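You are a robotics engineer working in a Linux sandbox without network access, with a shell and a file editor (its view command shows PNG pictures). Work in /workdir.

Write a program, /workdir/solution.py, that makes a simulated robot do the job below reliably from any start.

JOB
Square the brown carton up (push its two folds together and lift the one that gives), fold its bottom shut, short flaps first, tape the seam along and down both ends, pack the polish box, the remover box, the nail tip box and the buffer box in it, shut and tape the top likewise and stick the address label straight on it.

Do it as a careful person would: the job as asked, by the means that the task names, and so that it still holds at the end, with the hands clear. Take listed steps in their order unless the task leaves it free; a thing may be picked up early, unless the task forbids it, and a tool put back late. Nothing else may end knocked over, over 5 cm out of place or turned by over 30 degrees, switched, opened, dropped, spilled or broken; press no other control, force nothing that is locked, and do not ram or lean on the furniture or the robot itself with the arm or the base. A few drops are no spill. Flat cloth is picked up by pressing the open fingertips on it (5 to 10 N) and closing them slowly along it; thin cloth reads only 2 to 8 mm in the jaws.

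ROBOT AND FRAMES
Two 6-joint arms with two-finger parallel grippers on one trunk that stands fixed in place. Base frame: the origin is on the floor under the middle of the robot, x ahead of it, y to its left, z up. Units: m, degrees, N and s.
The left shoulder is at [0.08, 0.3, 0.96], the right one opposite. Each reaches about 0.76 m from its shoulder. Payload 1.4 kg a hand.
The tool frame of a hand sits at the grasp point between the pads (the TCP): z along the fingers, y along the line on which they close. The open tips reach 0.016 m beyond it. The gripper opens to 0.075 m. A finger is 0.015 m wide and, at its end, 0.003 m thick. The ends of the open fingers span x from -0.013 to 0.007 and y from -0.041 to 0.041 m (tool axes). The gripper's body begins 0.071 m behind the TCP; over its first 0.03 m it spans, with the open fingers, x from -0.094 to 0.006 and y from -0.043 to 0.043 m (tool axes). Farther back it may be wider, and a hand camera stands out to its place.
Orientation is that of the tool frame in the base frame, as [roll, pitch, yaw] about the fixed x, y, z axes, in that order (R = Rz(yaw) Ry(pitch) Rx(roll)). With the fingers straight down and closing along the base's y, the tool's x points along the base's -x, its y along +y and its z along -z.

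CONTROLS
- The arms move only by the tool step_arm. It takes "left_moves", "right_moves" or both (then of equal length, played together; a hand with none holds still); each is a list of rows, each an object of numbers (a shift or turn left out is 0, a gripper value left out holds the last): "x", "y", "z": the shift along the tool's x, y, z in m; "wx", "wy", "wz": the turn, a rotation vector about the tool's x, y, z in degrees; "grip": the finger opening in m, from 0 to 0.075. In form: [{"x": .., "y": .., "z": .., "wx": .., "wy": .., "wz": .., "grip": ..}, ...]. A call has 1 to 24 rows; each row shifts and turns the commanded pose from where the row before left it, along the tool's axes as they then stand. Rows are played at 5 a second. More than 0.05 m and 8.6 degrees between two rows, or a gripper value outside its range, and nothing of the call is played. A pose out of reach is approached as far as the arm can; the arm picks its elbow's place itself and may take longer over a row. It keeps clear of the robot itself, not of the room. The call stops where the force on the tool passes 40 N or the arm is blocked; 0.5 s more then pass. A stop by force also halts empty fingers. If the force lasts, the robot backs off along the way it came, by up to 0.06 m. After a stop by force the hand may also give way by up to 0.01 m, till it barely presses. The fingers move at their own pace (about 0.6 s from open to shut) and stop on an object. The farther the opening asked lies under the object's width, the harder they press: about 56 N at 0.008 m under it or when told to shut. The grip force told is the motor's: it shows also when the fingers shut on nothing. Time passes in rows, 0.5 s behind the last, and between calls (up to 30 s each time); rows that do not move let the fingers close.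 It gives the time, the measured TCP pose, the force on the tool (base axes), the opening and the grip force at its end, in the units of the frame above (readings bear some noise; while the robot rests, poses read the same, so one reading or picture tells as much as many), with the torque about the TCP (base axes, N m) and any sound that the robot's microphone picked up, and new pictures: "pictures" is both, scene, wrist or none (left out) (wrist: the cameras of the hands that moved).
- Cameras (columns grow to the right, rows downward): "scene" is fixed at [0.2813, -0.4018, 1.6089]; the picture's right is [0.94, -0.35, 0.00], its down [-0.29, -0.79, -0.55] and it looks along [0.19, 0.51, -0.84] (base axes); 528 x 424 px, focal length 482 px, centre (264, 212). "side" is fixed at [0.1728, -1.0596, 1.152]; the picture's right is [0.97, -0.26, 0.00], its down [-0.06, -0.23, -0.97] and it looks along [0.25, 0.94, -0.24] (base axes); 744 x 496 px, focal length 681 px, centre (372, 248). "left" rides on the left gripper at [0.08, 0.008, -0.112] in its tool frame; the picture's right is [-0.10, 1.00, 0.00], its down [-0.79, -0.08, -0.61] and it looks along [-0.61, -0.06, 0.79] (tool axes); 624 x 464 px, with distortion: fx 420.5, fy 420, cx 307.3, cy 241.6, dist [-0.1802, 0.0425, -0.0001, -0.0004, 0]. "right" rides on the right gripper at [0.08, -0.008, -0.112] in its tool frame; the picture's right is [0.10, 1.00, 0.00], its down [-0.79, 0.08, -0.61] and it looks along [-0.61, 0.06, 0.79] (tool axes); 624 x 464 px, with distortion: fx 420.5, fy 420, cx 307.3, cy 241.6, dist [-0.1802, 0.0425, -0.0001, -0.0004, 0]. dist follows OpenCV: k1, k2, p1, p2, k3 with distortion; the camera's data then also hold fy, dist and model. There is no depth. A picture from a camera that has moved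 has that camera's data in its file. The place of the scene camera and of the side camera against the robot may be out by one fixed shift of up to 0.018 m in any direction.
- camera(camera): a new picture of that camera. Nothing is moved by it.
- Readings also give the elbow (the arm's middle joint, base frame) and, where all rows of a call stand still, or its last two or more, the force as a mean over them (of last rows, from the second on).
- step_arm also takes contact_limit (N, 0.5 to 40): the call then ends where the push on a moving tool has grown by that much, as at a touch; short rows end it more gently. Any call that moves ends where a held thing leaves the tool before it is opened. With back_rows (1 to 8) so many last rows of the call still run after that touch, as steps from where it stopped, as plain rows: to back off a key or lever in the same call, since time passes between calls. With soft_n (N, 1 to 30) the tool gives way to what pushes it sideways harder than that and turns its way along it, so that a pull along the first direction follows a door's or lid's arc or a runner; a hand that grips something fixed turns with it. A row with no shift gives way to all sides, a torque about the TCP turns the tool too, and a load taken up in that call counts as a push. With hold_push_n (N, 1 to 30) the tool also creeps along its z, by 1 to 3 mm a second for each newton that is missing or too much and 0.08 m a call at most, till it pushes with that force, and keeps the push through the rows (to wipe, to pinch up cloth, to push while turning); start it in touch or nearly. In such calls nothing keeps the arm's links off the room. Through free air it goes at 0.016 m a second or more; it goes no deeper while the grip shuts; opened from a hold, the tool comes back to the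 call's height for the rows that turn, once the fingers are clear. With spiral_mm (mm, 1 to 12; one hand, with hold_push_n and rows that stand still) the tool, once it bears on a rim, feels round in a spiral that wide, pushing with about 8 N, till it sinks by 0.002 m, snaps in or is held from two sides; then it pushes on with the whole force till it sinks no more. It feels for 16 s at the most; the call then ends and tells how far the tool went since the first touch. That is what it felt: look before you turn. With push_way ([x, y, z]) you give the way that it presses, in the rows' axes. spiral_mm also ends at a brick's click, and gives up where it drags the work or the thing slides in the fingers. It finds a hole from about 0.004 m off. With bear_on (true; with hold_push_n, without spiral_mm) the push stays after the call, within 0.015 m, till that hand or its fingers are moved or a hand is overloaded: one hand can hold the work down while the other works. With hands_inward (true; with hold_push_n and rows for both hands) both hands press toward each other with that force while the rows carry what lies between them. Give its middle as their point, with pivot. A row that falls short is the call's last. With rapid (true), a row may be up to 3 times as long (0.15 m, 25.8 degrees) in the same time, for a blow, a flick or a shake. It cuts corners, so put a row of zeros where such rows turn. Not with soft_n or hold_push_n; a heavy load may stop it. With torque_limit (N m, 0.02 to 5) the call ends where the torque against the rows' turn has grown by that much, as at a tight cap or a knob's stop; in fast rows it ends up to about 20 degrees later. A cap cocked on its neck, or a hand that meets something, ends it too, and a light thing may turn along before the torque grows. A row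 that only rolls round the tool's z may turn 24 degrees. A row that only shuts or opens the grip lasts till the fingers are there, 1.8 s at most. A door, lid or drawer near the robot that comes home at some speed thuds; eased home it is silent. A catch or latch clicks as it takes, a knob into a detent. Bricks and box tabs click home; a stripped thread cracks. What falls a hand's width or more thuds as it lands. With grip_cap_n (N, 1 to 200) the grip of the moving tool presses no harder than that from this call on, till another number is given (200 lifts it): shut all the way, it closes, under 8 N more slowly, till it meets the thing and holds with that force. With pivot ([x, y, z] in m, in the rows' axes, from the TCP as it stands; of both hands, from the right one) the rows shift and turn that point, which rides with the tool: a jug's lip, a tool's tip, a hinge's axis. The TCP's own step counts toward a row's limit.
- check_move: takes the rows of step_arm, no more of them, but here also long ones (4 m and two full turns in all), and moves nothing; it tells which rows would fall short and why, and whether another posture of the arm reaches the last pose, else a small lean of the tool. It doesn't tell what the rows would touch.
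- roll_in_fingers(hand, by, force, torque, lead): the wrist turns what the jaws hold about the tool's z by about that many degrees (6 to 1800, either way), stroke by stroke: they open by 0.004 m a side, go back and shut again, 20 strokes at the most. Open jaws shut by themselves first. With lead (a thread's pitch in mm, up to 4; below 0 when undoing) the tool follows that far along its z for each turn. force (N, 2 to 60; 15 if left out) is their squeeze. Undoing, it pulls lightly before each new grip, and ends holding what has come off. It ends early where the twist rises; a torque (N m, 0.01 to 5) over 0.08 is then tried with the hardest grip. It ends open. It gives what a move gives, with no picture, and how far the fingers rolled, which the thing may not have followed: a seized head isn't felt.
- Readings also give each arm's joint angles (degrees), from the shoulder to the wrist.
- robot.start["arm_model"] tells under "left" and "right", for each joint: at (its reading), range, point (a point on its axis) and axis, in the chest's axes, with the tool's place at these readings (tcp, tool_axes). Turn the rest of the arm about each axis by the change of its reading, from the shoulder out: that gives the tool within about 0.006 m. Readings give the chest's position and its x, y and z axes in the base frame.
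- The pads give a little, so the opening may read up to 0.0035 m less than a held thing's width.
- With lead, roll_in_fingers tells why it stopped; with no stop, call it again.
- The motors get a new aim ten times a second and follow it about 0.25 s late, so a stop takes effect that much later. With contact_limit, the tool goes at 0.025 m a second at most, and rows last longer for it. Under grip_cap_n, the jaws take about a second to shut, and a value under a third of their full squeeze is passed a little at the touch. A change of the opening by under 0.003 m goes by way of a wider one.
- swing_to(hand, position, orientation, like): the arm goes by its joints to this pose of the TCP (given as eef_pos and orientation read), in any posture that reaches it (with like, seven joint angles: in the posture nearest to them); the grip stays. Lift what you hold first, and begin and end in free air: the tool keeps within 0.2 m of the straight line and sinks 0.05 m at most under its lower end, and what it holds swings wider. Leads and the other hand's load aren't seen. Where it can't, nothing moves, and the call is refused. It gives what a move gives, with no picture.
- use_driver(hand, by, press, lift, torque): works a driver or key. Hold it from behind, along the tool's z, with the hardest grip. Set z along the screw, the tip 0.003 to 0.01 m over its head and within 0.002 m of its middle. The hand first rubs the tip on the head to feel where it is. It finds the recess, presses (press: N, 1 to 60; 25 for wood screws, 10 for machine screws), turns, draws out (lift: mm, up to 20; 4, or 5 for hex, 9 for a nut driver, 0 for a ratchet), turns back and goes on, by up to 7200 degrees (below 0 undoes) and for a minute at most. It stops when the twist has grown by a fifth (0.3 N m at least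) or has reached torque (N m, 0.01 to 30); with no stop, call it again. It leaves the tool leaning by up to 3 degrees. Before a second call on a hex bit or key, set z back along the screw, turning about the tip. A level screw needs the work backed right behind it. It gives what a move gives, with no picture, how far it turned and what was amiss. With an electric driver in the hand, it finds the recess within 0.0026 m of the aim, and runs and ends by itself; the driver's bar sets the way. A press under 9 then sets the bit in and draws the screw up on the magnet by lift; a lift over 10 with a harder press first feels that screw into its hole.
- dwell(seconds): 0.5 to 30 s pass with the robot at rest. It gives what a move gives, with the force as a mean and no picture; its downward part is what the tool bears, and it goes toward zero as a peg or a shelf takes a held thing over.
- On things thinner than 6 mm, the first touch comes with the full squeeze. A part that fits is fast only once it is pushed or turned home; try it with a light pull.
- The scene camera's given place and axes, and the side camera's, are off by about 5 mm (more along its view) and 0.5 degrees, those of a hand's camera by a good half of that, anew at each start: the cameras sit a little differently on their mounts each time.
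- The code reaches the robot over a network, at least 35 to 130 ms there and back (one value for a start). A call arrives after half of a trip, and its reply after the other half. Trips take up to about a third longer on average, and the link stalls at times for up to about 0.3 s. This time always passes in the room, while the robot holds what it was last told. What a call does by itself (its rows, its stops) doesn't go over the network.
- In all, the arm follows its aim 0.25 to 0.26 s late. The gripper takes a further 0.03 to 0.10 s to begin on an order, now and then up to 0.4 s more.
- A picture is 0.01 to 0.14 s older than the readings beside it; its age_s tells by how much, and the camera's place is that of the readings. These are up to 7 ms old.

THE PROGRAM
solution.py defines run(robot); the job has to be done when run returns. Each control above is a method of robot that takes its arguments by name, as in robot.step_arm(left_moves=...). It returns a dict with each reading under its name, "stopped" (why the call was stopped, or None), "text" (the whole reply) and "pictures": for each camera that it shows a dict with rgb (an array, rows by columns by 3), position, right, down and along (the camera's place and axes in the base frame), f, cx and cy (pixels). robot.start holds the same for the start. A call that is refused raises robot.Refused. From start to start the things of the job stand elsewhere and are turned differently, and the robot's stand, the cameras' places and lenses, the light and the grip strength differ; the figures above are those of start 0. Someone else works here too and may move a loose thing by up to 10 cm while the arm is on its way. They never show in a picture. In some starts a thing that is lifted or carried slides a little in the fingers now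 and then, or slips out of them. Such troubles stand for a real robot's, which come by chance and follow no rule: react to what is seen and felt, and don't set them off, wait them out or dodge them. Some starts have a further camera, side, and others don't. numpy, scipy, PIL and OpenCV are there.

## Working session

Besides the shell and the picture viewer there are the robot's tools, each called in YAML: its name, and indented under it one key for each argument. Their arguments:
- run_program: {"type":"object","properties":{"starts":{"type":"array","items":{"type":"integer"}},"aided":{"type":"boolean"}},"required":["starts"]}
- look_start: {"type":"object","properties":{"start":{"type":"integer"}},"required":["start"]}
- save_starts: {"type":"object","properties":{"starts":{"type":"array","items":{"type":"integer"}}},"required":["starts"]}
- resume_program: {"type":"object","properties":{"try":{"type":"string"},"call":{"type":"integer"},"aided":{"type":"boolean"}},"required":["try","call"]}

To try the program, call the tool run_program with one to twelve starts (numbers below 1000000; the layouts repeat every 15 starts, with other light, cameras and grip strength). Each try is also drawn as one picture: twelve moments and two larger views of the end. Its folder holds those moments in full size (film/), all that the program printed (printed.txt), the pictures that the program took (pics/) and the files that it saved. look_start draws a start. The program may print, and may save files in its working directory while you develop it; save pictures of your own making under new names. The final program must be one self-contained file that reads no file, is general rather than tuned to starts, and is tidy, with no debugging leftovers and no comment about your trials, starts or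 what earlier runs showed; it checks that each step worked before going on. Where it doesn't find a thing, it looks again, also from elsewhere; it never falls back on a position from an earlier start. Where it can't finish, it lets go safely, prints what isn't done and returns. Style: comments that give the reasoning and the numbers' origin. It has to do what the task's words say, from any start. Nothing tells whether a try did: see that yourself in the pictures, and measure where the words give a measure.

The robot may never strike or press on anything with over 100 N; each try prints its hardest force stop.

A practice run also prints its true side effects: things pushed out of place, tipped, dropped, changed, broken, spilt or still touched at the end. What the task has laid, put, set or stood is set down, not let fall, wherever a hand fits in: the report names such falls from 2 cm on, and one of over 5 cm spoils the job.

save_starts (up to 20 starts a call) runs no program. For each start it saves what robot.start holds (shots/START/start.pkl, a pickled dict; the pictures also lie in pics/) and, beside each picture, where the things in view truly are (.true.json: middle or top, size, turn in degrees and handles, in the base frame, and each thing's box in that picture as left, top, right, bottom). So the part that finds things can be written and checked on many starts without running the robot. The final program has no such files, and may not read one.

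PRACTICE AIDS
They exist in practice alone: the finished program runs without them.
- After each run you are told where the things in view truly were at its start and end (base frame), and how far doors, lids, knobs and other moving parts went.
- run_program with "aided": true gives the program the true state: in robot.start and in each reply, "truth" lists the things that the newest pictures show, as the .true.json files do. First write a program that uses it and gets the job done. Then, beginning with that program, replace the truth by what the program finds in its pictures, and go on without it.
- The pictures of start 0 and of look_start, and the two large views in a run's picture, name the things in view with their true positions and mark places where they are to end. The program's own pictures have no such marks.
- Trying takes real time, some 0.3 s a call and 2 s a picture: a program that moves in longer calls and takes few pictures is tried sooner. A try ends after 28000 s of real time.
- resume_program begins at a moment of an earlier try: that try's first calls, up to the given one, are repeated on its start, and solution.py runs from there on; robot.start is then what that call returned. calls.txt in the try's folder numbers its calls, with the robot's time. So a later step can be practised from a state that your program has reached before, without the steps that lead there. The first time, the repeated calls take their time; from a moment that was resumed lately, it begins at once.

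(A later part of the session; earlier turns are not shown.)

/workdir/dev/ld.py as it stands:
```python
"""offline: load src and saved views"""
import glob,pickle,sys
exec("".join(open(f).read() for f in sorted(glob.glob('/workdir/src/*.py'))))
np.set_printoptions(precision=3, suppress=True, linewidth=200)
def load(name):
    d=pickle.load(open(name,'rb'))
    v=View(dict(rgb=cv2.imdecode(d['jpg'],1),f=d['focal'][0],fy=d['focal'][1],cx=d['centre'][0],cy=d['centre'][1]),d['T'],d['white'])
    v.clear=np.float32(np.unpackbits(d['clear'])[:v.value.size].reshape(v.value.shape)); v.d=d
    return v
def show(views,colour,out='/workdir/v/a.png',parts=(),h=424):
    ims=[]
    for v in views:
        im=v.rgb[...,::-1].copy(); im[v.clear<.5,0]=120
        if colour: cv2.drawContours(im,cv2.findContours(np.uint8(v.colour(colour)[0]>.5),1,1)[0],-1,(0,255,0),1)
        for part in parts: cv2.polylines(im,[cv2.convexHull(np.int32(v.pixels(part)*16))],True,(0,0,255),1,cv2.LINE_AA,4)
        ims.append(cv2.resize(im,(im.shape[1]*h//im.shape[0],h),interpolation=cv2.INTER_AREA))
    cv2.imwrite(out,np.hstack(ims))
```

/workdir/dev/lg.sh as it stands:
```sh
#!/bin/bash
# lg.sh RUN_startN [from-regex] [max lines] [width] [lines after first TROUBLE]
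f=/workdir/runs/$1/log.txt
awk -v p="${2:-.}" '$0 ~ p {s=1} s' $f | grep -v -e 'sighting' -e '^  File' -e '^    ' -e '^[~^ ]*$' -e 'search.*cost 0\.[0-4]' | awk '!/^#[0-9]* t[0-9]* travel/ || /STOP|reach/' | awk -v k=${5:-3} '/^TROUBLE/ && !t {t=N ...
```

run_program:
  starts: [1,2,3,4,5,6]
  aided: true

```text
start 1: the program ran to its end; ended at 353 s after 214 calls; force stops 0; side effects: none; picture: runs/065_start1/film.png
truly, at the start (base frame, m): brown carton middle [0.499, -0.104, 0.742], turned -88.0 degrees; polish box middle [0.562, 0.319, 0.763], turned 178.0 degrees; brown carton inside top [0.457, -0.106, 0.818], turned -88.0 degrees; remover box middle [0.559, 0.236, 0.765], turned 178.0 degrees; nail tip box middle [0.439, 0.323, 0.757], turned 178.0 degrees; buffer box middle [0.436, 0.24, 0.759], turned 178.0 degrees; address label middle [0.481, 0.129, 0.821], turned 178.0 degrees; brown carton left bottom flap middle [0.416, -0.077, 0.748], turned to 0.0 degrees (shut 90.0, open 0.0); brown carton front bottom flap middle [0.413, -0.107, 0.742], turned to 0.0 degrees (shut 90.0, open 0.0); label feeder middle [0.48, 0.091, 0.783], turned 178.0 degrees; brown carton back bottom flap middle [0.418, -0.257, 0.751], turned to 0.0 degrees (shut 90.0, open 0.0); brown carton left wall middle [0.498, -0.074, 0.748], turned to 2.0 degrees (shut 90.0, open 0.0); green work board middle [0.503, 0.196, 0.743], turned 178.0 degrees; brown carton right bottom flap middle [0.423, -0.287, 0.744], turned to -0.0 degrees (shut 90.0, open 0.0); brown carton back wall middle [0.504, -0.254, 0.751], turned to 178.0 degrees (shut 90.0, open 0.0); brown carton right wall middle [0.506, -0.284, 0.744], turned to 2.0 degrees (shut 90.0, open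 0.0)
truly, at the end (base frame, m): brown carton middle [0.452, -0.099, 0.742], turned -88.0 degrees; polish box middle [0.562, 0.319, 0.763], turned 178.0 degrees; brown carton inside top [0.41, -0.101, 0.818], turned -88.0 degrees; remover box middle [0.559, 0.236, 0.765], turned 178.0 degrees; nail tip box middle [0.439, 0.323, 0.757], turned 178.0 degrees; buffer box middle [0.436, 0.24, 0.759], turned 178.0 degrees; address label middle [0.481, 0.129, 0.821], turned 178.0 degrees; brown carton left bottom flap middle [0.368, -0.072, 0.748], turned to 0.0 degrees (shut 90.0, open 0.0); brown carton front bottom flap middle [0.366, -0.103, 0.742], turned to 0.0 degrees (shut 90.0, open 0.0); brown carton right bottom flap middle [0.376, -0.282, 0.744], turned to -0.0 degrees (shut 90.0, open 0.0); brown carton left wall middle [0.451, -0.069, 0.748], turned to 2.0 degrees (shut 90.0, open 0.0); brown carton back bottom flap middle [0.371, -0.252, 0.751], turned to 0.0 degrees (shut 90.0, open 0.0); brown carton right wall middle [0.459, -0.279, 0.744], turned to 2.0 degrees (shut 90.0, open 0.0); brown carton back wall middle [0.458, -0.249, 0.751], turned to 178.0 degrees (shut 90.0, open 0.0); label feeder middle [0.48, 0.091, 0.783], turned 178.0 degrees; red tape gun middle [0.538, -0.457, 0.775], turned 7.0 degrees
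truly, parts that move: brown carton left bottom flap turns from 90 (shut) to 0 (open) degrees: 0 at the start, 0 to 0 on the way, 0 at the end; brown carton front bottom flap turns from 90 (shut) to 0 (open) degrees: 0 at the start, 0 to 0.1 on the way, 0 at the end; brown carton back bottom flap turns from 90 (shut) to 0 (open) degrees: 0 at the start, 0 to 0 on the way, 0 at the end; brown carton left wall turns from 90 (shut) to 0 (open) degrees: 2 at the start, 2 to 2 on the way, 2 at the end; brown carton right bottom flap turns from 90 (shut) to 0 (open) degrees: -0 at the start, -0 to -0 on the way, -0 at the end; brown carton back wall turns from 90 (shut) to 0 (open) degrees: 178 at the start, 178 to 178 on the way, 178 at the end; brown carton right wall turns from 90 (shut) to 0 (open) degrees: 2 at the start, 2 to 2 on the way, 2 at the end; brown carton back top flap turns from 90 (shut) to 0 (open) degrees: 0 at the start, 0 to 0 on the way, 0 at the end
FAILED square_up Trouble('the carton does not stay open')
C[ 0.455 -0.174  0.746] y2 p0 r0 w2 bB0 fB0 lB0 rB-0

start 2: the program ran to its end; ended at 1185 s after 597 calls; force stops 0; side effects: none; picture: runs/065_start2/film.png
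truly, at the start (base frame, m): brown carton middle [0.525, -0.09, 0.742], turned -90.0 degrees; polish box middle [0.627, 0.389, 0.763], turned -178.0 degrees; brown carton inside top [0.482, -0.09, 0.818], turned -90.0 degrees; remover box middle [0.63, 0.306, 0.765], turned -178.0 degrees; nail tip box middle [0.504, 0.384, 0.757], turned -178.0 degrees; buffer box middle [0.507, 0.301, 0.759], turned -178.0 degrees; address label middle [0.56, 0.193, 0.821], turned -178.0 degrees; label feeder middle [0.561, 0.156, 0.783], turned -178.0 degrees; brown carton left bottom flap middle [0.442, -0.06, 0.748], turned to 0.0 degrees (shut 90.0, open 0.0); brown carton front bottom flap middle [0.438, -0.09, 0.742], turned to 0.0 degrees (shut 90.0, open 0.0); green work board middle [0.577, 0.262, 0.743], turned -178.0 degrees; brown carton back bottom flap middle [0.438, -0.24, 0.751], turned to 0.0 degrees (shut 90.0, open 0.0); brown carton left wall middle [0.525, -0.06, 0.748], turned to 2.0 degrees (shut 90.0, open 0.0); brown carton right bottom flap middle [0.442, -0.27, 0.744], turned to -0.0 degrees (shut 90.0, open 0.0); brown carton back wall middle [0.525, -0.24, 0.751], turned to 178.0 degrees (shut 90.0, open 0.0); brown carton left top flap middle [0.607, -0.06, 0.748], turned to 0.0 degrees (shut 90.0, open 0.0)
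truly, at the end (base frame, m): brown carton middle [0.531, -0.047, 0.79], turned -96.0 degrees; address label middle [0.56, 0.193, 0.821], turned -178.0 degrees; label feeder middle [0.561, 0.156, 0.783], turned -178.0 degrees; green work board middle [0.577, 0.262, 0.743], turned -178.0 degrees; brown carton left wall middle [0.466, 0.067, 0.79], turned to 89.2 degrees (shut 90.0, open 0.0); brown carton left top flap middle [0.462, 0.029, 0.834], turned to 89.7 degrees (shut 90.0, open 0.0); brown carton front top flap middle [0.493, -0.043, 0.838], turned to 90.0 degrees (shut 90.0, open 0.0); brown carton back top flap middle [0.416, -0.036, 0.838], turned to 90.0 degrees (shut 90.0, open 0.0); brown carton back wall middle [0.378, -0.032, 0.79], turned to 90.8 degrees (shut 90.0, open 0.0); brown carton back bottom flap middle [0.416, -0.036, 0.742], turned to 90.0 degrees (shut 90.0, open 0.0); brown carton right top flap middle [0.447, -0.108, 0.834], turned to 89.7 degrees (shut 90.0, open 0.0); brown carton right wall middle [0.443, -0.146, 0.79], turned to 89.2 degrees (shut 90.0, open 0.0); red tape gun middle [0.518, -0.472, 0.775], turned -2.0 degrees; brown work board middle [0.551, -0.46, 0.743], turned -90.0 degrees
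truly, parts that move: brown carton left bottom flap turns from 90 (shut) to 0 (open) degrees: 0 at the start, -5.2 to 100.6 on the way, 89.7 at the end; brown carton front bottom flap turns from 90 (shut) to 0 (open) degrees: 0 at the start, -2.6 to 90.3 on the way, 90 at the end; brown carton back bottom flap turns from 90 (shut) to 0 (open) degrees: 0 at the start, -1.8 to 90.3 on the way, 90 at the end; brown carton left wall turns from 90 (shut) to 0 (open) degrees: 2 at the start, 2 to 135 on the way, 89.2 at the end; brown carton right bottom flap turns from 90 (shut) to 0 (open) degrees: -0 at the start, -4.4 to 103.9 on the way, 89.7 at the end; brown carton back wall turns from 90 (shut) to 0 (open) degrees: 178 at the start, 45 to 178 on the way, 90.8 at the end; brown carton left top flap turns from 90 (shut) to 0 (open) degrees: 0 at the start, -3.4 to 92.8 on the way, 89.7 at the end; brown carton right wall turns from 90 (shut) to 0 (open) degrees: 2 at the start, 2 to 135 on the way, 89.2 at the end
FAILED stick_label Trouble('stopped in row 9 (left hand): the arm was blocked; the commanded pose is now the measured o
C[ 0.455 -0.039  0.79 ] y-6 p-90 r0 w89 bB90 bT90 fT90 lT90 rT90

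start 3: the program ran to its end; ended at 259 s after 146 calls; force stops 0; side effects: none; picture: runs/065_start3/film.png
truly, at the start (base frame, m): brown carton middle [0.328, -0.053, 0.742], turned -78.0 degrees; polish box middle [0.563, 0.154, 0.763], turned 85.0 degrees; brown carton inside top [0.287, -0.062, 0.818], turned -78.0 degrees; remover box middle [0.48, 0.161, 0.765], turned 85.0 degrees; nail tip box middle [0.573, 0.276, 0.757], turned 85.0 degrees; buffer box middle [0.491, 0.283, 0.759], turned 85.0 degrees; address label middle [0.377, 0.245, 0.821], turned 85.0 degrees; label feeder middle [0.339, 0.248, 0.783], turned 85.0 degrees; brown carton left wall middle [0.322, -0.024, 0.748], turned to 2.0 degrees (shut 90.0, open 0.0); brown carton back wall middle [0.36, -0.2, 0.751], turned to 178.0 degrees (shut 90.0, open 0.0); brown carton front bottom flap middle [0.244, -0.071, 0.742], turned to 0.0 degrees (shut 90.0, open 0.0); brown carton left bottom flap middle [0.241, -0.041, 0.748], turned to 0.0 degrees (shut 90.0, open 0.0); brown carton back bottom flap middle [0.275, -0.218, 0.751], turned to 0.0 degrees (shut 90.0, open 0.0); green work board middle [0.443, 0.219, 0.743], turned 85.0 degrees; brown carton front top flap middle [0.413, -0.035, 0.742], turned to 0.0 degrees (shut 90.0, open 0.0); brown carton left top flap middle [0.402, -0.006, 0.748], turned to 0.0 degrees (shut 90.0, open 0.0)
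truly, at the end (base frame, m): brown carton middle [0.386, -0.045, 0.742], turned -99.0 degrees; polish box middle [0.563, 0.154, 0.763], turned 85.0 degrees; brown carton inside top [0.344, -0.039, 0.818], turned -99.0 degrees; remover box middle [0.48, 0.161, 0.765], turned 85.0 degrees; nail tip box middle [0.573, 0.276, 0.757], turned 85.0 degrees; buffer box middle [0.491, 0.283, 0.759], turned 85.0 degrees; address label middle [0.377, 0.245, 0.821], turned 85.0 degrees; brown carton back bottom flap middle [0.299, -0.044, 0.895], turned to 0.2 degrees (shut 90.0, open 0.0); brown carton right bottom flap middle [0.287, -0.145, 0.818], turned to -0.0 degrees (shut 90.0, open 0.0); brown carton left bottom flap middle [0.319, 0.067, 0.819], turned to 0.0 degrees (shut 90.0, open 0.0); brown carton back wall middle [0.384, -0.057, 0.895], turned to 94.7 degrees (shut 90.0, open 0.0); brown carton right wall middle [0.369, -0.157, 0.818], turned to 85.3 degrees (shut 90.0, open 0.0); brown carton left wall middle [0.401, 0.054, 0.819], turned to 85.3 degrees (shut 90.0, open 0.0); label feeder middle [0.339, 0.248, 0.783], turned 85.0 degrees; brown carton back top flap middle [0.469, -0.07, 0.895], turned to 0.1 degrees (shut 90.0, open 0.0); brown carton right top flap middle [0.45, -0.17, 0.818], turned to -0.6 degrees (shut 90.0, open 0.0)
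truly, parts that move: brown carton left wall turns from 90 (shut) to 0 (open) degrees: 2 at the start, 2 to 135 on the way, 85.3 at the end; brown carton back wall turns from 90 (shut) to 0 (open) degrees: 178 at the start, 45 to 178 on the way, 94.7 at the end; brown carton front bottom flap turns from 90 (shut) to 0 (open) degrees: 0 at the start, 0 to 1.1 on the way, 0.6 at the end; brown carton left bottom flap turns from 90 (shut) to 0 (open) degrees: 0 at the start, 0 to 0 on the way, 0 at the end; brown carton back bottom flap turns from 90 (shut) to 0 (open) degrees: 0 at the start, 0 to 0.2 on the way, 0.2 at the end; brown carton front top flap turns from 90 (shut) to 0 (open) degrees: 0 at the start, 0 to 0.1 on the way, 0 at the end; brown carton left top flap turns from 90 (shut) to 0 (open) degrees: 0 at the start, 0 to 0 on the way, -0 at the end; brown carton right bottom flap turns from 90 (shut) to 0 (open) degrees: -0 at the start, -0 to -0 on the way, -0 at the end
FAILED stand_bottom_up Trouble('the carton does not turn over')
C[ 0.385 -0.051  0.818] y-9 p-0 r0 w85 bB0 lB0 rB-0 bT0 rT-1

start 4: the program ran to its end; ended at 1061 s after 506 calls; force stops 0; side effects: none; picture: runs/065_start4/film.png
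truly, at the start (base frame, m): brown carton middle [0.455, -0.071, 0.742], turned -72.0 degrees; polish box middle [0.424, 0.329, 0.763], turned -77.0 degrees; brown carton inside top [0.415, -0.084, 0.818], turned -72.0 degrees; remover box middle [0.505, 0.347, 0.765], turned -77.0 degrees; nail tip box middle [0.451, 0.209, 0.757], turned -77.0 degrees; buffer box middle [0.532, 0.227, 0.759], turned -77.0 degrees; address label middle [0.629, 0.297, 0.821], turned -77.0 degrees; brown carton left bottom flap middle [0.367, -0.068, 0.748], turned to 0.0 degrees (shut 90.0, open 0.0); brown carton front bottom flap middle [0.372, -0.098, 0.742], turned to 0.0 degrees (shut 90.0, open 0.0); brown carton left wall middle [0.445, -0.043, 0.748], turned to 2.0 degrees (shut 90.0, open 0.0); green work board middle [0.558, 0.302, 0.743], turned -77.0 degrees; brown carton back bottom flap middle [0.418, -0.241, 0.751], turned to 0.0 degrees (shut 90.0, open 0.0); brown carton left top flap middle [0.524, -0.018, 0.748], turned to 0.0 degrees (shut 90.0, open 0.0); brown carton right bottom flap middle [0.431, -0.268, 0.744], turned to -0.0 degrees (shut 90.0, open 0.0); brown carton front top flap middle [0.537, -0.045, 0.742], turned to 0.0 degrees (shut 90.0, open 0.0); brown carton back wall middle [0.501, -0.214, 0.751], turned to 178.0 degrees (shut 90.0, open 0.0)
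truly, at the end (base frame, m): brown carton middle [0.511, -0.014, 0.79], turned -101.0 degrees; address label middle [0.41, 0.05, 0.84], turned 172.0 degrees; red tape gun middle [0.474, -0.447, 0.775], turned -2.0 degrees; brown carton right top flap middle [0.421, -0.07, 0.834], turned to 89.7 degrees (shut 90.0, open 0.0); brown carton right wall middle [0.415, -0.108, 0.79], turned to 87.6 degrees (shut 90.0, open 0.0); brown work board middle [0.508, -0.446, 0.743], turned -91.0 degrees; green work board middle [0.558, 0.302, 0.743], turned -77.0 degrees; brown carton back top flap middle [0.396, 0.001, 0.838], turned to 90.1 degrees (shut 90.0, open 0.0)
truly, parts that move: brown carton left bottom flap turns from 90 (shut) to 0 (open) degrees: 0 at the start, -1.2 to 101 on the way, 89.7 at the end; brown carton front bottom flap turns from 90 (shut) to 0 (open) degrees: 0 at the start, -1.4 to 90.3 on the way, 90 at the end; brown carton left wall turns from 90 (shut) to 0 (open) degrees: 2 at the start, 2 to 135 on the way, 87.6 at the end; brown carton back bottom flap turns from 90 (shut) to 0 (open) degrees: 0 at the start, -1.7 to 90.3 on the way, 90 at the end; brown carton left top flap turns from 90 (shut) to 0 (open) degrees: 0 at the start, -0.9 to 93.9 on the way, 89.7 at the end; brown carton right bottom flap turns from 90 (shut) to 0 (open) degrees: -0 at the start, -4.6 to 100 on the way, 89.7 at the end; brown carton front top flap turns from 90 (shut) to 0 (open) degrees: 0 at the start, -1.2 to 90.3 on the way, 90.1 at the end; brown carton back wall turns from 90 (shut) to 0 (open) degrees: 178 at the start, 45 to 178 on the way, 92.4 at the end
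C[ 0.435 -0.003  0.79 ] y-10 p-90 r-0 w88 bT90 lT90 rT90

start 5: the program ran to its end; ended at 217 s after 124 calls; force stops 0; side effects: none; picture: runs/065_start5/film.png
truly, at the start (base frame, m): brown carton middle [0.482, -0.076, 0.742], turned -98.0 degrees; polish box middle [0.369, 0.24, 0.763], turned -91.0 degrees; brown carton inside top [0.44, -0.07, 0.818], turned -98.0 degrees; remover box middle [0.452, 0.239, 0.765], turned -91.0 degrees; nail tip box middle [0.366, 0.117, 0.757], turned -91.0 degrees; buffer box middle [0.449, 0.116, 0.759], turned -91.0 degrees; address label middle [0.56, 0.162, 0.821], turned -91.0 degrees; brown carton front bottom flap middle [0.396, -0.064, 0.742], turned to 0.0 degrees (shut 90.0, open 0.0); brown carton left bottom flap middle [0.405, -0.034, 0.748], turned to 0.0 degrees (shut 90.0, open 0.0); brown carton back bottom flap middle [0.374, -0.212, 0.751], turned to 0.0 degrees (shut 90.0, open 0.0); brown carton left wall middle [0.486, -0.046, 0.748], turned to 2.0 degrees (shut 90.0, open 0.0); brown carton right bottom flap middle [0.374, -0.242, 0.744], turned to -0.0 degrees (shut 90.0, open 0.0); brown carton back wall middle [0.46, -0.225, 0.751], turned to 178.0 degrees (shut 90.0, open 0.0); green work board middle [0.493, 0.183, 0.743], turned -91.0 degrees; brown carton right wall middle [0.455, -0.255, 0.744], turned to 2.0 degrees (shut 90.0, open 0.0); brown carton left top flap middle [0.568, -0.059, 0.748], turned to 0.0 degrees (shut 90.0, open 0.0)
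truly, at the end (base frame, m): brown carton middle [0.444, -0.098, 0.742], turned -109.0 degrees; polish box middle [0.369, 0.24, 0.763], turned -91.0 degrees; brown carton inside top [0.404, -0.084, 0.818], turned -109.0 degrees; remover box middle [0.452, 0.239, 0.765], turned -91.0 degrees; nail tip box middle [0.366, 0.117, 0.757], turned -91.0 degrees; buffer box middle [0.449, 0.116, 0.759], turned -91.0 degrees; address label middle [0.56, 0.162, 0.821], turned -91.0 degrees; brown carton back bottom flap middle [0.358, -0.081, 0.895], turned to 0.3 degrees (shut 90.0, open 0.0); brown carton right bottom flap middle [0.329, -0.177, 0.818], turned to 0.0 degrees (shut 90.0, open 0.0); brown carton left bottom flap middle [0.399, 0.024, 0.819], turned to 0.0 degrees (shut 90.0, open 0.0); brown carton back wall middle [0.44, -0.109, 0.895], turned to 94.4 degrees (shut 90.0, open 0.0); brown carton right wall middle [0.407, -0.204, 0.818], turned to 85.6 degrees (shut 90.0, open 0.0); brown carton left wall middle [0.477, -0.002, 0.819], turned to 85.6 degrees (shut 90.0, open 0.0); brown carton right top flap middle [0.485, -0.231, 0.818], turned to -0.0 degrees (shut 90.0, open 0.0); brown carton back top flap middle [0.522, -0.137, 0.895], turned to 0.1 degrees (shut 90.0, open 0.0); brown carton left top flap middle [0.555, -0.029, 0.819], turned to -0.0 degrees (shut 90.0, open 0.0)
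truly, parts that move: brown carton front bottom flap turns from 90 (shut) to 0 (open) degrees: 0 at the start, 0 to 1 on the way, 0.8 at the end; brown carton left bottom flap turns from 90 (shut) to 0 (open) degrees: 0 at the start, 0 to 0 on the way, 0 at the end; brown carton back bottom flap turns from 90 (shut) to 0 (open) degrees: 0 at the start, 0 to 0.3 on the way, 0.3 at the end; brown carton left wall turns from 90 (shut) to 0 (open) degrees: 2 at the start, 2 to 135 on the way, 85.6 at the end; brown carton right bottom flap turns from 90 (shut) to 0 (open) degrees: -0 at the start, -0 to -0 on the way, 0 at the end; brown carton back wall turns from 90 (shut) to 0 (open) degrees: 178 at the start, 45 to 178 on the way, 94.4 at the end; brown carton right wall turns from 90 (shut) to 0 (open) degrees: 2 at the start, 2 to 135 on the way, 85.6 at the end; brown carton left top flap turns from 90 (shut) to 0 (open) degrees: 0 at the start, 0 to 0 on the way, -0 at the end
FAILED stand_bottom_up Trouble('the carton does not turn over')
C[ 0.442 -0.103  0.818] y-19 p0 r0 w86 bB0 fB1 lB0 rB0 bT0 lT-0 rT-0

start 6: the program ran to its end; ended at 555 s after 296 calls; force stops 0; side effects: none; picture: runs/065_start6/film.png
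truly, at the start (base frame, m): brown carton middle [0.379, -0.102, 0.742], turned -99.0 degrees; polish box middle [0.382, 0.11, 0.763], turned -14.0 degrees; brown carton inside top [0.338, -0.096, 0.818], turned -99.0 degrees; remover box middle [0.402, 0.191, 0.765], turned -14.0 degrees; nail tip box middle [0.502, 0.081, 0.757], turned -14.0 degrees; buffer box middle [0.522, 0.162, 0.759], turned -14.0 degrees; address label middle [0.501, 0.28, 0.821], turned -14.0 degrees; brown carton left bottom flap middle [0.303, -0.059, 0.748], turned to 0.0 degrees (shut 90.0, open 0.0); brown carton front bottom flap middle [0.294, -0.088, 0.742], turned to 0.0 degrees (shut 90.0, open 0.0); brown carton left wall middle [0.384, -0.073, 0.748], turned to 2.0 degrees (shut 90.0, open 0.0); brown carton back bottom flap middle [0.27, -0.236, 0.751], turned to 0.0 degrees (shut 90.0, open 0.0); brown carton back wall middle [0.355, -0.25, 0.751], turned to 178.0 degrees (shut 90.0, open 0.0); brown carton left top flap middle [0.466, -0.086, 0.748], turned to 0.0 degrees (shut 90.0, open 0.0); brown carton front top flap middle [0.465, -0.117, 0.742], turned to 0.0 degrees (shut 90.0, open 0.0); brown carton right bottom flap middle [0.269, -0.267, 0.744], turned to -0.0 degrees (shut 90.0, open 0.0); brown carton right wall middle [0.35, -0.28, 0.744], turned to 2.0 degrees (shut 90.0, open 0.0)
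truly, at the end (base frame, m): brown carton middle [0.44, -0.244, 0.79], turned -90.0 degrees; polish box middle [0.344, -0.209, 0.764], turned 2.0 degrees; brown carton inside top [0.363, -0.244, 0.748], turned -90.0 degrees; remover box middle [0.402, 0.191, 0.765], turned -14.0 degrees; nail tip box middle [0.502, 0.081, 0.757], turned -14.0 degrees; buffer box middle [0.522, 0.162, 0.759], turned -14.0 degrees; address label middle [0.501, 0.28, 0.821], turned -14.0 degrees; brown carton back top flap middle [0.285, -0.246, 0.876], turned to -1.5 degrees (shut 90.0, open 0.0); brown carton left top flap middle [0.363, -0.138, 0.872], turned to -0.3 degrees (shut 90.0, open 0.0); brown carton front top flap middle [0.439, -0.244, 0.876], turned to 1.3 degrees (shut 90.0, open 0.0); brown carton back wall middle [0.287, -0.246, 0.79], turned to 90.9 degrees (shut 90.0, open 0.0); brown carton right top flap middle [0.364, -0.352, 0.872], turned to -0.1 degrees (shut 90.0, open 0.0); brown carton left wall middle [0.363, -0.138, 0.79], turned to 89.1 degrees (shut 90.0, open 0.0); brown carton back bottom flap middle [0.325, -0.246, 0.742], turned to 90.0 degrees (shut 90.0, open 0.0); brown carton left bottom flap middle [0.364, -0.176, 0.745], turned to 89.7 degrees (shut 90.0, open 0.0); brown carton right wall middle [0.363, -0.352, 0.79], turned to 89.1 degrees (shut 90.0, open 0.0)
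truly, parts that move: brown carton left bottom flap turns from 90 (shut) to 0 (open) degrees: 0 at the start, -0.2 to 97.7 on the way, 89.7 at the end; brown carton front bottom flap turns from 90 (shut) to 0 (open) degrees: 0 at the start, -0.1 to 90.3 on the way, 90.1 at the end; brown carton left wall turns from 90 (shut) to 0 (open) degrees: 2 at the start, 2 to 135 on the way, 89.1 at the end; brown carton back bottom flap turns from 90 (shut) to 0 (open) degrees: 0 at the start, -1 to 90.3 on the way, 90 at the end; brown carton back wall turns from 90 (shut) to 0 (open) degrees: 178 at the start, 45 to 178 on the way, 90.9 at the end; brown carton left top flap turns from 90 (shut) to 0 (open) degrees: 0 at the start, -0.3 to 1 on the way, -0.3 at the end; brown carton front top flap turns from 90 (shut) to 0 (open) degrees: 0 at the start, -0.2 to 2.5 on the way, 1.3 at the end; brown carton right bottom flap turns from 90 (shut) to 0 (open) degrees: -0 at the start, -4.6 to 101.1 on the way, 89.7 at the end
FAILED pack Trouble('nothing pink of the right size was found')
C[ 0.363 -0.245  0.79 ] y0 p-90 r0 w89 bB90 lB90 bT-2 fT1 lT-0 rT-0
```

```bash
cd /workdir; for s in 1 2 3 4 5 6; do echo "--- $s"; grep -e TROUBLE -e '!!' -e bare -e thud -e STOP -e 'label off' runs/065_start$s/log.txt | cut -c1-150 | sed -E 's/<[a-z_]+:[0-9]+//' | head -14; done
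```

```text
--- 1
   search plan_opening:1175 -0.061 -0.018 5.93 -0.065 -0.0298 10.1 14.6 70.5 84.8 cost 2.83 !! 3.6s
   search plan_opening:1175 0 0 0 -0.0565 0.00839 10 10 81.3 80.4 cost 12.25 !! 3.2s
   search plan_opening:1175 0 0 0 -0.0485 -0.03 10 12.9 66.5 85.9 cost 2.72 !! 2.2s
TROUBLE open_folds:1234 a finger slid over its fold
   search plan_opening:1175 -0.00539 -0.0367 1.35 -0.0272 -0.00117 13.1 13 68.7 85.8 cost 5.43 !! 2.5s
   search plan_opening:1175 0 0 0 -0.0633 -0.0247 10 12.9 62 85.9 cost 6.81 !! 2.2s
   search plan_opening:1175 0 0 0 -0.0355 -0.00871 11.7 12.8 69.3 86.1 cost 2.15 !! 3.0s
TROUBLE open_folds:1234 a finger slid over its fold
   search plan_opening:1175 -0.00278 -0.00925 4.25 -0.0513 -0.03 10 12.7 68.5 84.9 cost 2.76 !! 2.9s
   search plan_opening:1175 0 0 0 -0.0521 -0.03 10 13.7 73.1 73.9 cost 5.20 !! 3.2s
   search plan_opening:1175 0 0 0 -0.0518 -0.03 10 12.7 70.8 85.9 cost 2.56 !! 2.7s
TROUBLE open_folds:1234 a finger slid over its fold
   search plan_opening:1175 -0.00474 -0.0173 2.52 -0.0623 -0.03 10.3 12.4 62.3 76.6 cost 3.00 !! 3.5s
   search plan_opening:1175 0 0 0 -0.0617 -0.0135 10 13.4 62 84.9 cost 6.81 !! 3.3s
--- 2
   search choose:757 17.2 cost 31.18 !! 0.2s
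TROUBLE choose:759 the hands can't get at the work
   search choose:757 15.8 cost 12.61 !! 0.2s
   search steady:1653 -0.0601 0.00729 -7.6 23.7 cost 2.24 !! 0.9s
   search steady:1653 0.0647 0.0464 -96.8 25.8 cost 3.15 !! 1.1s
   fit43 fit_carton:860 card m0.99 0.425 -0.056 -10.3 2.6 2.1 0.2s true C[ 0.429 -0.053  0.864] y-10 p90 r0 w89 bB90 fB90 lB90 rB9
   bare 0.095 0.49 0.40
   bare 0.101 0.39 0.39
   fit44 fit_carton:860 card m0.99 0.431 -0.057 -11.2 -1.9 2.6 0.2s true C[ 0.429 -0.053  0.864] y-10 p90 r0 w89 bB90 fB90 lB90 rB
#225 t438 take_gun:1528 R[.44 -.498 .835] e[-112 3 -129] F[-2 0 1] w4 STOP stopped in row 10 (right hand): the held thing left the tool;
   fit54 fit_carton:860 card m0.98 0.427 -0.057 -10.5 1.8 3.0 0.2s true C[ 0.43  -0.053  0.864] y-10 p90 r0 w89 bB90 fB90 lB90 rB9
   bare 0.095 0.50 0.40
   bare 0.101 0.39 0.39
   fit55 fit_carton:860 card m1.00 0.431 -0.056 -11.3 1.1 3.1 0.2s true C[ 0.43  -0.053  0.864] y-10 p90 r0 w89 bB90 fB90 lB90 rB9
--- 3
TROUBLE turn_over:1270 the carton does not turn over
--- 4
   search choose:757 23.1 cost 20.74 !! 0.2s
   search steady:1653 -0.0599 0.00509 -7.44 23.7 cost 2.06 !! 0.9s
   search steady:1653 0.0648 0.013 -98.6 12 cost 2.75 !! 1.5s
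   fit42 fit_carton:860 card m0.99 0.429 -0.022 -7.2 3.5 2.6 0.2s true C[ 0.431 -0.019  0.864] y-8 p90 r-0 w87 bB90 fB90 lB90 rB90
   fit43 fit_carton:860 card m0.98 0.432 -0.024 -8.1 -0.1 2.8 0.2s true C[ 0.431 -0.019  0.864] y-8 p90 r-0 w87 bB90 fB90 lB90 rB9
   search plan:1720 180 95 0 cost 5.37 !! 0.1s
   search plan:1720 180 95 0 cost 5.73 !! 0.2s
   search plan:1720 180 95 0 cost 5.48 !! 0.1s
   search plan:1720 180 95 0 cost 5.59 !! 0.1s
   fit79 fit_carton:860 card m0.96 0.434 0.003 -10.5 0.1s true C[ 0.435 -0.003  0.79 ] y-11 p-90 r0 w88 bT90 fT90 lT90 rT90
   fit80 fit_carton:860 card m0.99 0.438 -0.006 -10.2 0.1s true C[ 0.435 -0.003  0.79 ] y-11 p-90 r0 w88 bT90 fT90 lT90 rT90
   label off [0.005 0.007 0.   ] 0.14913175289354477
   label off [0.005 0.014 0.   ] -1.388152308827588
   label off [ 0.001 -0.001  0.   ] -0.6071966700929101
--- 5
TROUBLE turn_over:1270 the carton does not turn over
--- 6
TROUBLE open_folds:1234 a finger slid over its fold
   search choose:757 21.6 cost 13.22 !! 0.2s
   search steady:1653 0.066 0.0537 -96.8 30.9 cost 1.59 !! 1.1s
   fit44 fit_carton:860 card m0.98 0.374 -0.069 -13.6 3.2 1.0 0.2s true C[ 0.38  -0.068  0.864] y-14 p90 r-0 w89 bB90 fB90 lB90 rB
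   fit45 fit_carton:860 card m0.99 0.379 -0.072 -14.8 1.5 1.6 0.2s true C[ 0.38  -0.068  0.864] y-14 p90 r-0 w89 bB90 fB90 lB90 rB
   search plan:1720 180 77.9 -20 cost 30.50 !! 0.3s
   search plan:1720 180 95 0 cost 6.12 !! 0.2s
TROUBLE seek:989 nothing pink of the right size was found
```

```bash
cd /workdir && dev/lg.sh 065_start1 '== square_up' 30 190 1; echo; dev/lg.sh 065_start6 '== square_up' 34 190 22 | grep -v -e search -e fit
```

```text
== square_up (call 44)
 search plan_opening:1175 -.061 -.018 5.93 -.065 -.0298 10.1 14.6 70.5 84.8 cost 2.83 !!
 search plan_opening:1175 0 0 0 -.0565 .00839 10 10 81.3 80.4 cost 12.25 !!
 search plan:1187 -.0322 -11.2 -.493 76.7 80.9 cost .73
 fit27 fit_carton:860 card m0.99 .497 -.181 1.9 true C[ .502 -.179 .746] y2 p-1 r1 w2
#50 make_room:1193 L[.467 .01 .762] R[.477 -.372 .761] 
#51 make_room:1194 L[.397 -.015 .775] R[.444 -.388 .778] | C[.453 -.196 .746] y7 p0 w2 
 fit28 fit_carton:860 card m0.92 .448 -.197 6.5 true C[ .453 -.196 .747] y7 p-0 w2
 search plan_opening:1175 0 0 0 -.0485 -.03 10 12.9 66.5 85.9 cost 2.72 !!
 fit29 fit_carton:860 card m0.95 .447 -.197 6.6 true C[ .453 -.196 .746] y7 p1 w2
#62 open_folds:1213 L[.403 -.01 .761] R[.447 -.388 .759] 
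#63 open_folds:1216 L[.409 -.016 .746] e[6 -6 8] F[-3 -2 6] R[.446 -.388 .747] e[0 2 11] F[0 -2 20] | C[.453 -.196 .746] y7 p-1 r1 w2 
#64 open_folds:1232 L[.413 -.045 .761] R[.439 -.36 .756] | C[.452 -.178 .746] y4 p0 w2 
TROUBLE open_folds:1234 a finger slid over its fold
#65 square_up:1154 L[.414 -.04 .81 ] R[.439 -.364 .804] | C[.452 -.178 .747] y4 p-0 w2 

== square_up (call 45)
#51 open_folds:1213 L[.405 .005 .76 ] R[.336 -.372 .76 ] | C[.367 -.176 .746] y-9 p-0 w2 
#52 open_folds:1216 L[.405 .005 .74 ] e[-1 -1 4] F[-1 0 4] R[.335 -.371 .74 ] e[-1 -1 5] F[0 -4 16] 
#53 open_folds:1232 L[.404 -.023 .75 ] R[.337 -.346 .752] | C[.37 -.159 .746] y-10 p-0 r1 w2 
TROUBLE open_folds:1234 a finger slid over its fold
#54 square_up:1154 L[.404 -.017 .798] R[.337 -.352 .802] 
#65 open_folds:1213 L[.41 .024 .759] R[.338 -.355 .759] | C[.37 -.159 .746] y-10 p-0 w2 
#66 open_folds:1216 L[.409 .024 .739] F[-1 2 5] R[.337 -.353 .74 ] e[-1 -1 5] F[0 -3 15] 
#67 open_folds:1232 L[.41 .012 .744] e[1 17 -5] F[0 6 2] R[.339 -.342 .751] e[-1 -15 -4] F[0 -7 2] | C[.372 -.157 .746] y-10 p-0 w2 
#68 open_folds:1233 L[.41 .005 .746] e[4 60 -28] F[6 20 -1] R[.335 -.338 .764] e[-4 -53 -25] F[-4 -21 1] | C[.371 -.158 .752] y-11 p-0 r1 w7 
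#69 open_folds:1235 L[.411 .014 .743] e[2 14 -5] R[.344 -.311 .838] e[-2 -12 -5] F[-2 -5 0] | C[.375 -.142 .789] y-10 p-0 r1 w38 
#70 open_folds:1238 L[.41 .027 .741] e[1 16 -2] F[3 12 6] R[.365 -.198 .893] e[-6 -19 2] F[-1 -11 20] | C[.384 -.086 .818] y-10 p-0 w87 
#71 open_folds:1248 L[.413 .042 .789] e[1 8 -4] R[.37 -.173 .893] e[-2 -1 5] F[-2 -3 11] | C[.385 -.076 .841] y-10 p-0 r13 w110 
#73 open_folds:1251 R[.385 -.095 .846] e[-2 -2 4] F[0 -3 9] | C[.393 -.028 .797] y-10 p0 w135 
#74 open_folds:1252 R[.367 -.198 .943] | C[.384 -.083 .818] y-10 p-0 w85 
== stand_bottom_up (call 79)
#85 tip_over:1313 L[.378 .026 .815] e[3 10 -8] F[1 7 0] R[.337 -.189 .83 ] e[0 -10 -8] F[-1 -6 0] | C[.385 -.08 .819] y-10 p-0 w87 
#86 tip_over:1315 L[.378 .026 .844] e[3 10 -9] F[1 5 -1] R[.337 -.188 .859] e[1 -10 -9] F[0 -4 -1] | C[.384 -.08 .841] y-10 p11 w93 
#87 tip_over:1319 L[.396 -.003 .926] e[0 10 -8] F[-1 6 -1] R[.375 -.219 .925] e[1 -10 -9] F[0 -6 0] | C[.383 -.104 .892] y-8 p80 r2 w98 
#88 tip_over:1320 L[.397 -.003 .897] e[0 8 -6] R[.375 -.219 .895] e[1 -9 -7] | C[.376 -.104 .864] y-9 p90 w98 
#89 tip_over:1321 L[.411 .024 .886] R[.362 -.245 .9 ] | C[.376 -.104 .864] y-8 p90 w95 
```

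```bash
cd /workdir && dev/lg.sh 065_start3 '== stand_bottom' 18 170 | grep -v fit; dev/lg.sh 065_start5 '== stand_bottom' 9 170; for s in 2 4; do dev/lg.sh 065_start$s '== stand_bottom' 6 170 | grep '^#' | head -3; done; cat dev/st.py
```

```text
== stand_bottom_up (call 86)
#92 tip_over:1313 L[.302 .032 .815] e[-3 12 -13] F[0 7 0] R[.328 -.183 .829] e[5 -11 -8] F[0 -5 0] | C[.345 -.071 .82 ] y7 p1 r1 w106 
#93 tip_over:1315 L[.301 .032 .844] e[-4 11 -14] F[0 6 -2] R[.327 -.182 .859] e[4 -10 -8] F[1 -5 0] | C[.343 -.072 .844] y6 p13 r1 w109 
#94 tip_over:1319 L[.365 .056 .931] e[1 2 -4] R[.365 -.148 .934] | C[.367 -.049 .898] y-15 p48 r9 w116 
#95 tip_over:1320 L[.366 .058 .899] e[1 3 -4] R[.363 -.147 .906] | C[.366 -.05 .878] y-15 p45 r3 w119 
#96 tip_over:1321 L[.376 .089 .885] R[.355 -.182 .901] | C[.36 -.057 .818] y-14 p-0 w85 
#107 tip_over:1313 L[.357 .051 .816] e[7 8 -7] F[0 6 0] R[.305 -.16 .832] e[-2 -9 -8] F[-1 -5 0] | C[.36 -.057 .819] y-14 p1 w93 
#108 tip_over:1315 L[.356 .051 .844] e[6 8 -8] F[4 4 -2] R[.304 -.159 .862] e[-3 -8 -8] F[-1 -5 -1] | C[.357 -.058 .842] y-15 p13 w99 
#109 tip_over:1319 L[.366 .056 .931] e[1 2 -4] R[.362 -.147 .934] | C[.372 -.052 .889] y-12 p33 r11 w117 
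#110 tip_over:1320 L[.365 .057 .9 ] R[.363 -.148 .903] | C[.388 -.052 .863] y-7 p12 r14 w116 
#111 tip_over:1321 L[.376 .09 .885] R[.355 -.182 .901] | C[.392 -.053 .818] y-8 p0 w85 
== stand_bottom_up (call 64)
 fit29 fit_carton:860 card m0.96 .476 -.097 -7.4 true C[ .478 -.1 .818] y-8 p-0 w86
#70 tip_over:1313 L[.464 .014 .817] e[6 10 -8] F[2 6 1] R[.434 -.2 .83 ] e[2 -10 -8] F[-2 -6 0] | C[.478 -.1 .819] y-8 p0 w87 
#71 tip_over:1315 L[.461 .012 .846] e[3 8 -9] R[.433 -.197 .861] e[1 -7 -7] | C[.472 -.102 .838] y-10 p8 r3 w105 
#72 tip_over:1319 L[.431 .009 .931] e[0 3 -4] R[.414 -.193 .934] | C[.43 -.103 .892] y-18 p43 r8 w116 
#73 tip_over:1320 L[.431 .009 .9 ] R[.414 -.193 .901] | C[.44 -.105 .871] y-17 p22 r9 w117 
#74 tip_over:1321 L[.446 .042 .885] R[.404 -.227 .898] | C[.434 -.11 .818] y-10 p0 w86 
 fit30 fit_carton:860 card m0.64 .420 -.110 7.8 76.6 .6 26.8 33.8 .5 -23.0 -13.2 true C[ .434 -.11 .818] y-10 p0 w86
 fit31 fit_carton:860 card m0.99 .430 -.107 -8.7 85.8 .4 -.7 -2.0 -.1 true C[ .434 -.11 .818] y-10 p0 w86
#70 tip_over:1313 L[.502 -.009 .819] e[2 11 -7] F[-1 6 0] R[.494 -.221 .83 ] e[5 -10 -8] F[-1 -6 0] | C[.526 -.108 .819] y-1 p-0 w86 
#71 tip_over:1315 L[.501 -.008 .846] e[1 11 -10] F[0 7 0] R[.494 -.221 .859] e[5 -10 -9] F[0 -6 -1] | C[.523 -.108 .84 ] y-1 p10 r-1 w88 
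#72 tip_over:1319 L[.487 .032 .929] e[1 9 -6] F[-2 5 -1] R[.48 -.182 .927] e[2 -10 -8] F[-2 -5 -1] | C[.475 -.067 .893] y-2 p83 r1 w89 
#70 tip_over:1313 L[.402 .018 .815] e[-4 15 -19] F[-2 7 -2] R[.464 -.19 .828] e[9 -11 -10] F[2 -7 -1] | C[.456 -.076 .818] y17 p1 w107 
#71 tip_over:1315 L[.401 .017 .845] e[-4 15 -19] F[-1 7 -1] R[.464 -.19 .858] e[9 -10 -10] F[2 -7 -1] | C[.455 -.077 .841] y16 p12 r1 w108 
#72 tip_over:1319 L[.44 .101 .932] R[.455 -.099 .932] | C[.439 -.005 .881] y-22 p88 r-8 w118 
"""offline: job from a saved state, with an ideal robot"""
exec(open('/workdir/dev/ld.py').read())
import zlib,base64,time
class Fake:
    def __init__(s,job): s.job=job; s.rows=0
    def step_arm(s,**k):
        a=s.job.arms; r=dict(a.reply,stopped=None,text="")
        for h in SIDE:
            if h+'_moves' in k:
                T=a.aim[h]; r[h+'_eef_pos']=T[:3,3]; r[h+'_orientation']=Rotation.from_matrix(T[:3,:3]).as_euler('xyz',degrees=True)
                for row in k[h+'_moves']:
                    if 'grip' in row: r[h+'_gripper_width']=max(row['grip'],.0027)
        return r
def state(f):
    d,n,truth,w=pickle.loads(zlib.decompress(base64.b64decode(open(f).read().split('\n')[1])))
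    job=Job.__new__(Job); job.__dict__.update(d); fake=Fake(job)
    for k,cls in (("arms",Arms),("eyes",Eyes)): o=cls.__new__(cls); o.__dict__.update(d[k]); o.robot=fake; setattr(job,k,o)
    job.eyes.arms=job.arms; job.carton=Carton(*d["carton"][0],lying=d["carton"][1]); job.truth=truth
    return job
def explain(job,stance,opening=0.0,carton=None):
    out=[];shapes=[]
    for hand,T in stance.items():
        q=joints_for(hand,T); fingers,arm=job.shape(hand,np.clip(q,LOWEST,HIGHEST),opening); shapes.append(np.vstack([fingers,arm]))
        room=np.minimum(q-LOWEST,HIGHEST-q); t=['%s q%d=%.0f'%(hand[0],i,q[i]) for i in range(6) if room[i]<10]
        for name,parts in list(job.things.items())+[('table',[cuboid(0,2,-2,2,0,TABLE)])]+([('carton',carton.parts())] if carton else []):
            B=Blocks(parts); f,a=B.gap(fingers),B.gap(arm)
            if f<.007 and name not in('table','carton'): t.append('%s fing-%s %.0f'%(hand[0],name,f*1000))
            if a<.014: t.append('%s arm%d-%s %.0f'%(hand[0],np.argmin([B.gap(b[None]) for b in arm]),name,a*1000))
        out+=t
    if len(shapes)==2 and apart(*shapes)<.03: out.append('apart %.0f'%(1000*apart(*shapes)))
    return '; '.join(out)
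```

```bash
cd /workdir && grep -e TROUBLE -e '!!' -e '   bare' -e thud -e STOP -e 'label off' -e '^==' runs/065_start2/log.txt | cut -c1-130 | sed -E 's/<[a-z_]+:[0-9]+//' | tail -42; grep -n 'roller off' runs/065_start2/log.txt | sed -n '14,24p' | cut -c1-80
```

```text
== survey (call 0)
== square_up (call 44)
== stand_bottom_up (call 64)
== shut_flaps (call 79)
   search choose:757 17.2 cost 31.18 !! 0.2s
TROUBLE choose:759 the hands can't get at the work
   search choose:757 15.8 cost 12.61 !! 0.2s
== tape_seam (call 137)
   search steady:1653 -0.0601 0.00729 -7.6 23.7 cost 2.24 !! 0.9s
   search steady:1653 0.0647 0.0464 -96.8 25.8 cost 3.15 !! 1.1s
   bare 0.095 0.49 0.40
   bare 0.101 0.39 0.39
#225 t438 take_gun:1528 R[.44 -.498 .835] e[-112 3 -129] F[-2 0 1] w4 STOP stopped in row 10 (right hand): the held 
   bare 0.095 0.50 0.40
   bare 0.101 0.39 0.39
   search steady:1653 -0.0601 0.00602 -7.61 23.1 cost 6.68 !! 0.9s
   search steady:1653 0.0644 0.00611 -95 19 cost 7.53 !! 1.3s
== stand_upright (call 328)
== pack (call 358)
   search plan:1720 180 95 13.7 cost 60.42 !! 0.3s
   search plan:1720 180 95 0 cost 5.52 !! 0.1s
   search plan:1720 180 93.3 -15.3 cost 72.54 !! 0.2s
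   search plan:1720 180 95 0 cost 6.05 !! 0.1s
   search plan:1720 180 78.3 20 cost 41.62 !! 0.2s
   search plan:1720 180 95 0 cost 8.70 !! 0.1s
   search plan:1720 180 79.5 -20 cost 56.70 !! 0.2s
   search plan:1720 180 95 0 cost 8.16 !! 0.1s
== job.shut_flaps( ) (call 472)
== job.tape_seam( ) (call 514)
   search steady:1653 -0.06 0.0132 -13.6 24.9 cost 5.62 !! 0.7s
   search steady:1653 0.0655 0.0654 -95 37.1 cost 6.42 !! 1.0s
== stick_label (call 590)
#597 t1185 travel:803 L[.547 .228 .958] e[8 -24 137] F[-2 -2 -1] w30 STOP stopped in row 9 (left hand): the arm wa
TROUBLE travel:803 stopped in row 9 (left hand): the arm was blocked; the commanded pose is now the measured one
209:   roller off [2 0 0] true [  0 -15   0] 
211:   roller off [-2 -6 -5] true [ -3 -21  -1] 
213:   roller off [-2 -8 -7] true [ -1 -19  -1] 
215:   roller off [ 0 -4 -7] true [  2 -16  -1] 
217:   roller off [ 3 -5 -7] true [  3 -19  -1] 
219:   roller off [ 3 -4 -7] true [  2 -17  -2] 
221:   roller off [ 2 -6 -6] true [  5 -19  -1] 
223:   roller off [ 1 -6 -6] true [  4 -18  -1] 
225:   roller off [ 0 -6 -6] true [  0 -19  -2] 
229:   roller off [0 3 1] true [-1 -9  3] 
231:   roller off [5 8 3] true [2 2 7] 
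```

```bash
cd /workdir && dev/lg.sh 065_start2 '== tape_seam' 16 170 | grep -v search; echo ...; dev/lg.sh 065_start2 '^#222' 18 170 | grep -v search;  echo ...; dev/lg.sh 065_start2 '== stick_label' 12 200; grep -h 'fit.*tape m' runs/065_start[246]/log.txt | cut -c1-70 | sed -E 's/<[a-z_]+:[0-9]+//'
```

```text
== tape_seam (call 137)
 fit34 fit_carton:860 card m0.99 .439 -.032 -6.6 2.0 .8 true C[ .438 -.028 .864] y-5 p90 w89 bB89 fB90 lB90 rB90
 fit35 seek:984 red m0.98 .425 -.480 -.9 true ([.44, -.472, .775], .0)
 fit36 seek:984 red m1.00 .439 -.479 179.0 true ([.44, -.472, .775], .0)
#145 take_gun:1522 R[.43 -.483 .759] w70 | C[.438 -.028 .864] y-5 p90 w89 B90 
#146 take_gun:1523 R[.43 -.482 .758] w22 
#147 take_gun:1528 R[.559 -.482 .955] e[-9 1 -13] w22 | C[.438 -.028 .864] y-5 p90 w89 B90 
#148 take_gun:1528 R[.631 -.487 .98 ] e[-6 -3 -18] w22 
#149 take_gun:1529 R[.631 -.487 .98 ] e[-6 -3 -18] w22 
#150 take_gun:1533 R[.631 -.49 1.02 ] e[-7 -2 -25] F[0 1 -5] w22 
 fit37 measure_hold:1592 tape m0.54 -.006 9.9 true (None, None)
 fit38 measure_hold:1592 tape m0.88 -.007 -.3 true (None, None)
#157 roll:1613 R[.429 -.188 1.131] e[-6 -6 -19] F[-2 0 -5] w22 
 roller off [-1 0 0] true [ -3 -11 1] 
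#158 roll:1613 R[.43 -.192 1.117] w22 | C[.437 -.027 .864] y-5 p90 w89 B90 heard: rip
 roller off [ 0 -6 -3] true [ 0 -14 0] 
...
...
== stick_label (call 590)
 fit103 find_label:1024 white m0.94 .561 .184 -89.3 true ([.56, .193, .821], -178.0)
#597 travel:803 L[.547 .228 .958] e[8 -24 137] w30 STOP stopped in row 9 (left hand): the arm was blocked; the commanded pose is now the measured 
TROUBLE travel:803 stopped in row 9 (left hand): the arm was blocked; the commanded pose is now the measured one
l
<run_path>.Trouble: stopped in row 9 (left hand): the arm was blocked; the commanded pose is now the measured one
   fit37 measure_hold:1592 tape m0.54 -0.006 9.9 0.1s tr
   fit38 measure_hold:1592 tape m0.88 -0.007 -0.3 0.0s t
   fit48 measure_hold:1592 tape m0.00 0.037 1.6 0.1s tru
   fit49 measure_hold:1592 tape m0.00 -0.001 12.3 0.0s t
   fit59 measure_hold:1592 tape m0.58 -0.017 11.1 0.1s t
   fit60 measure_hold:1592 tape m0.88 -0.003 -0.2 0.0s t
   fit95 measure_hold:1592 tape m0.56 -0.003 9.9 0.1s tr
   fit96 measure_hold:1592 tape m0.84 -0.007 -0.3 0.0s t
   fit36 measure_hold:1592 tape m0.84 -0.006 9.6 0.1s tr
   fit37 measure_hold:1592 tape m0.84 -0.002 -0.7 0.0s t
   fit73 measure_hold:1592 tape m0.87 -0.006 8.0 0.1s tr
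   fit74 measure_hold:1592 tape m0.83 -0.000 -0.9 0.0s t
   fit38 measure_hold:1592 tape m0.67 -0.012 7.9 0.1s tr
   fit39 measure_hold:1592 tape m0.80 -0.003 -0.2 0.0s t
```

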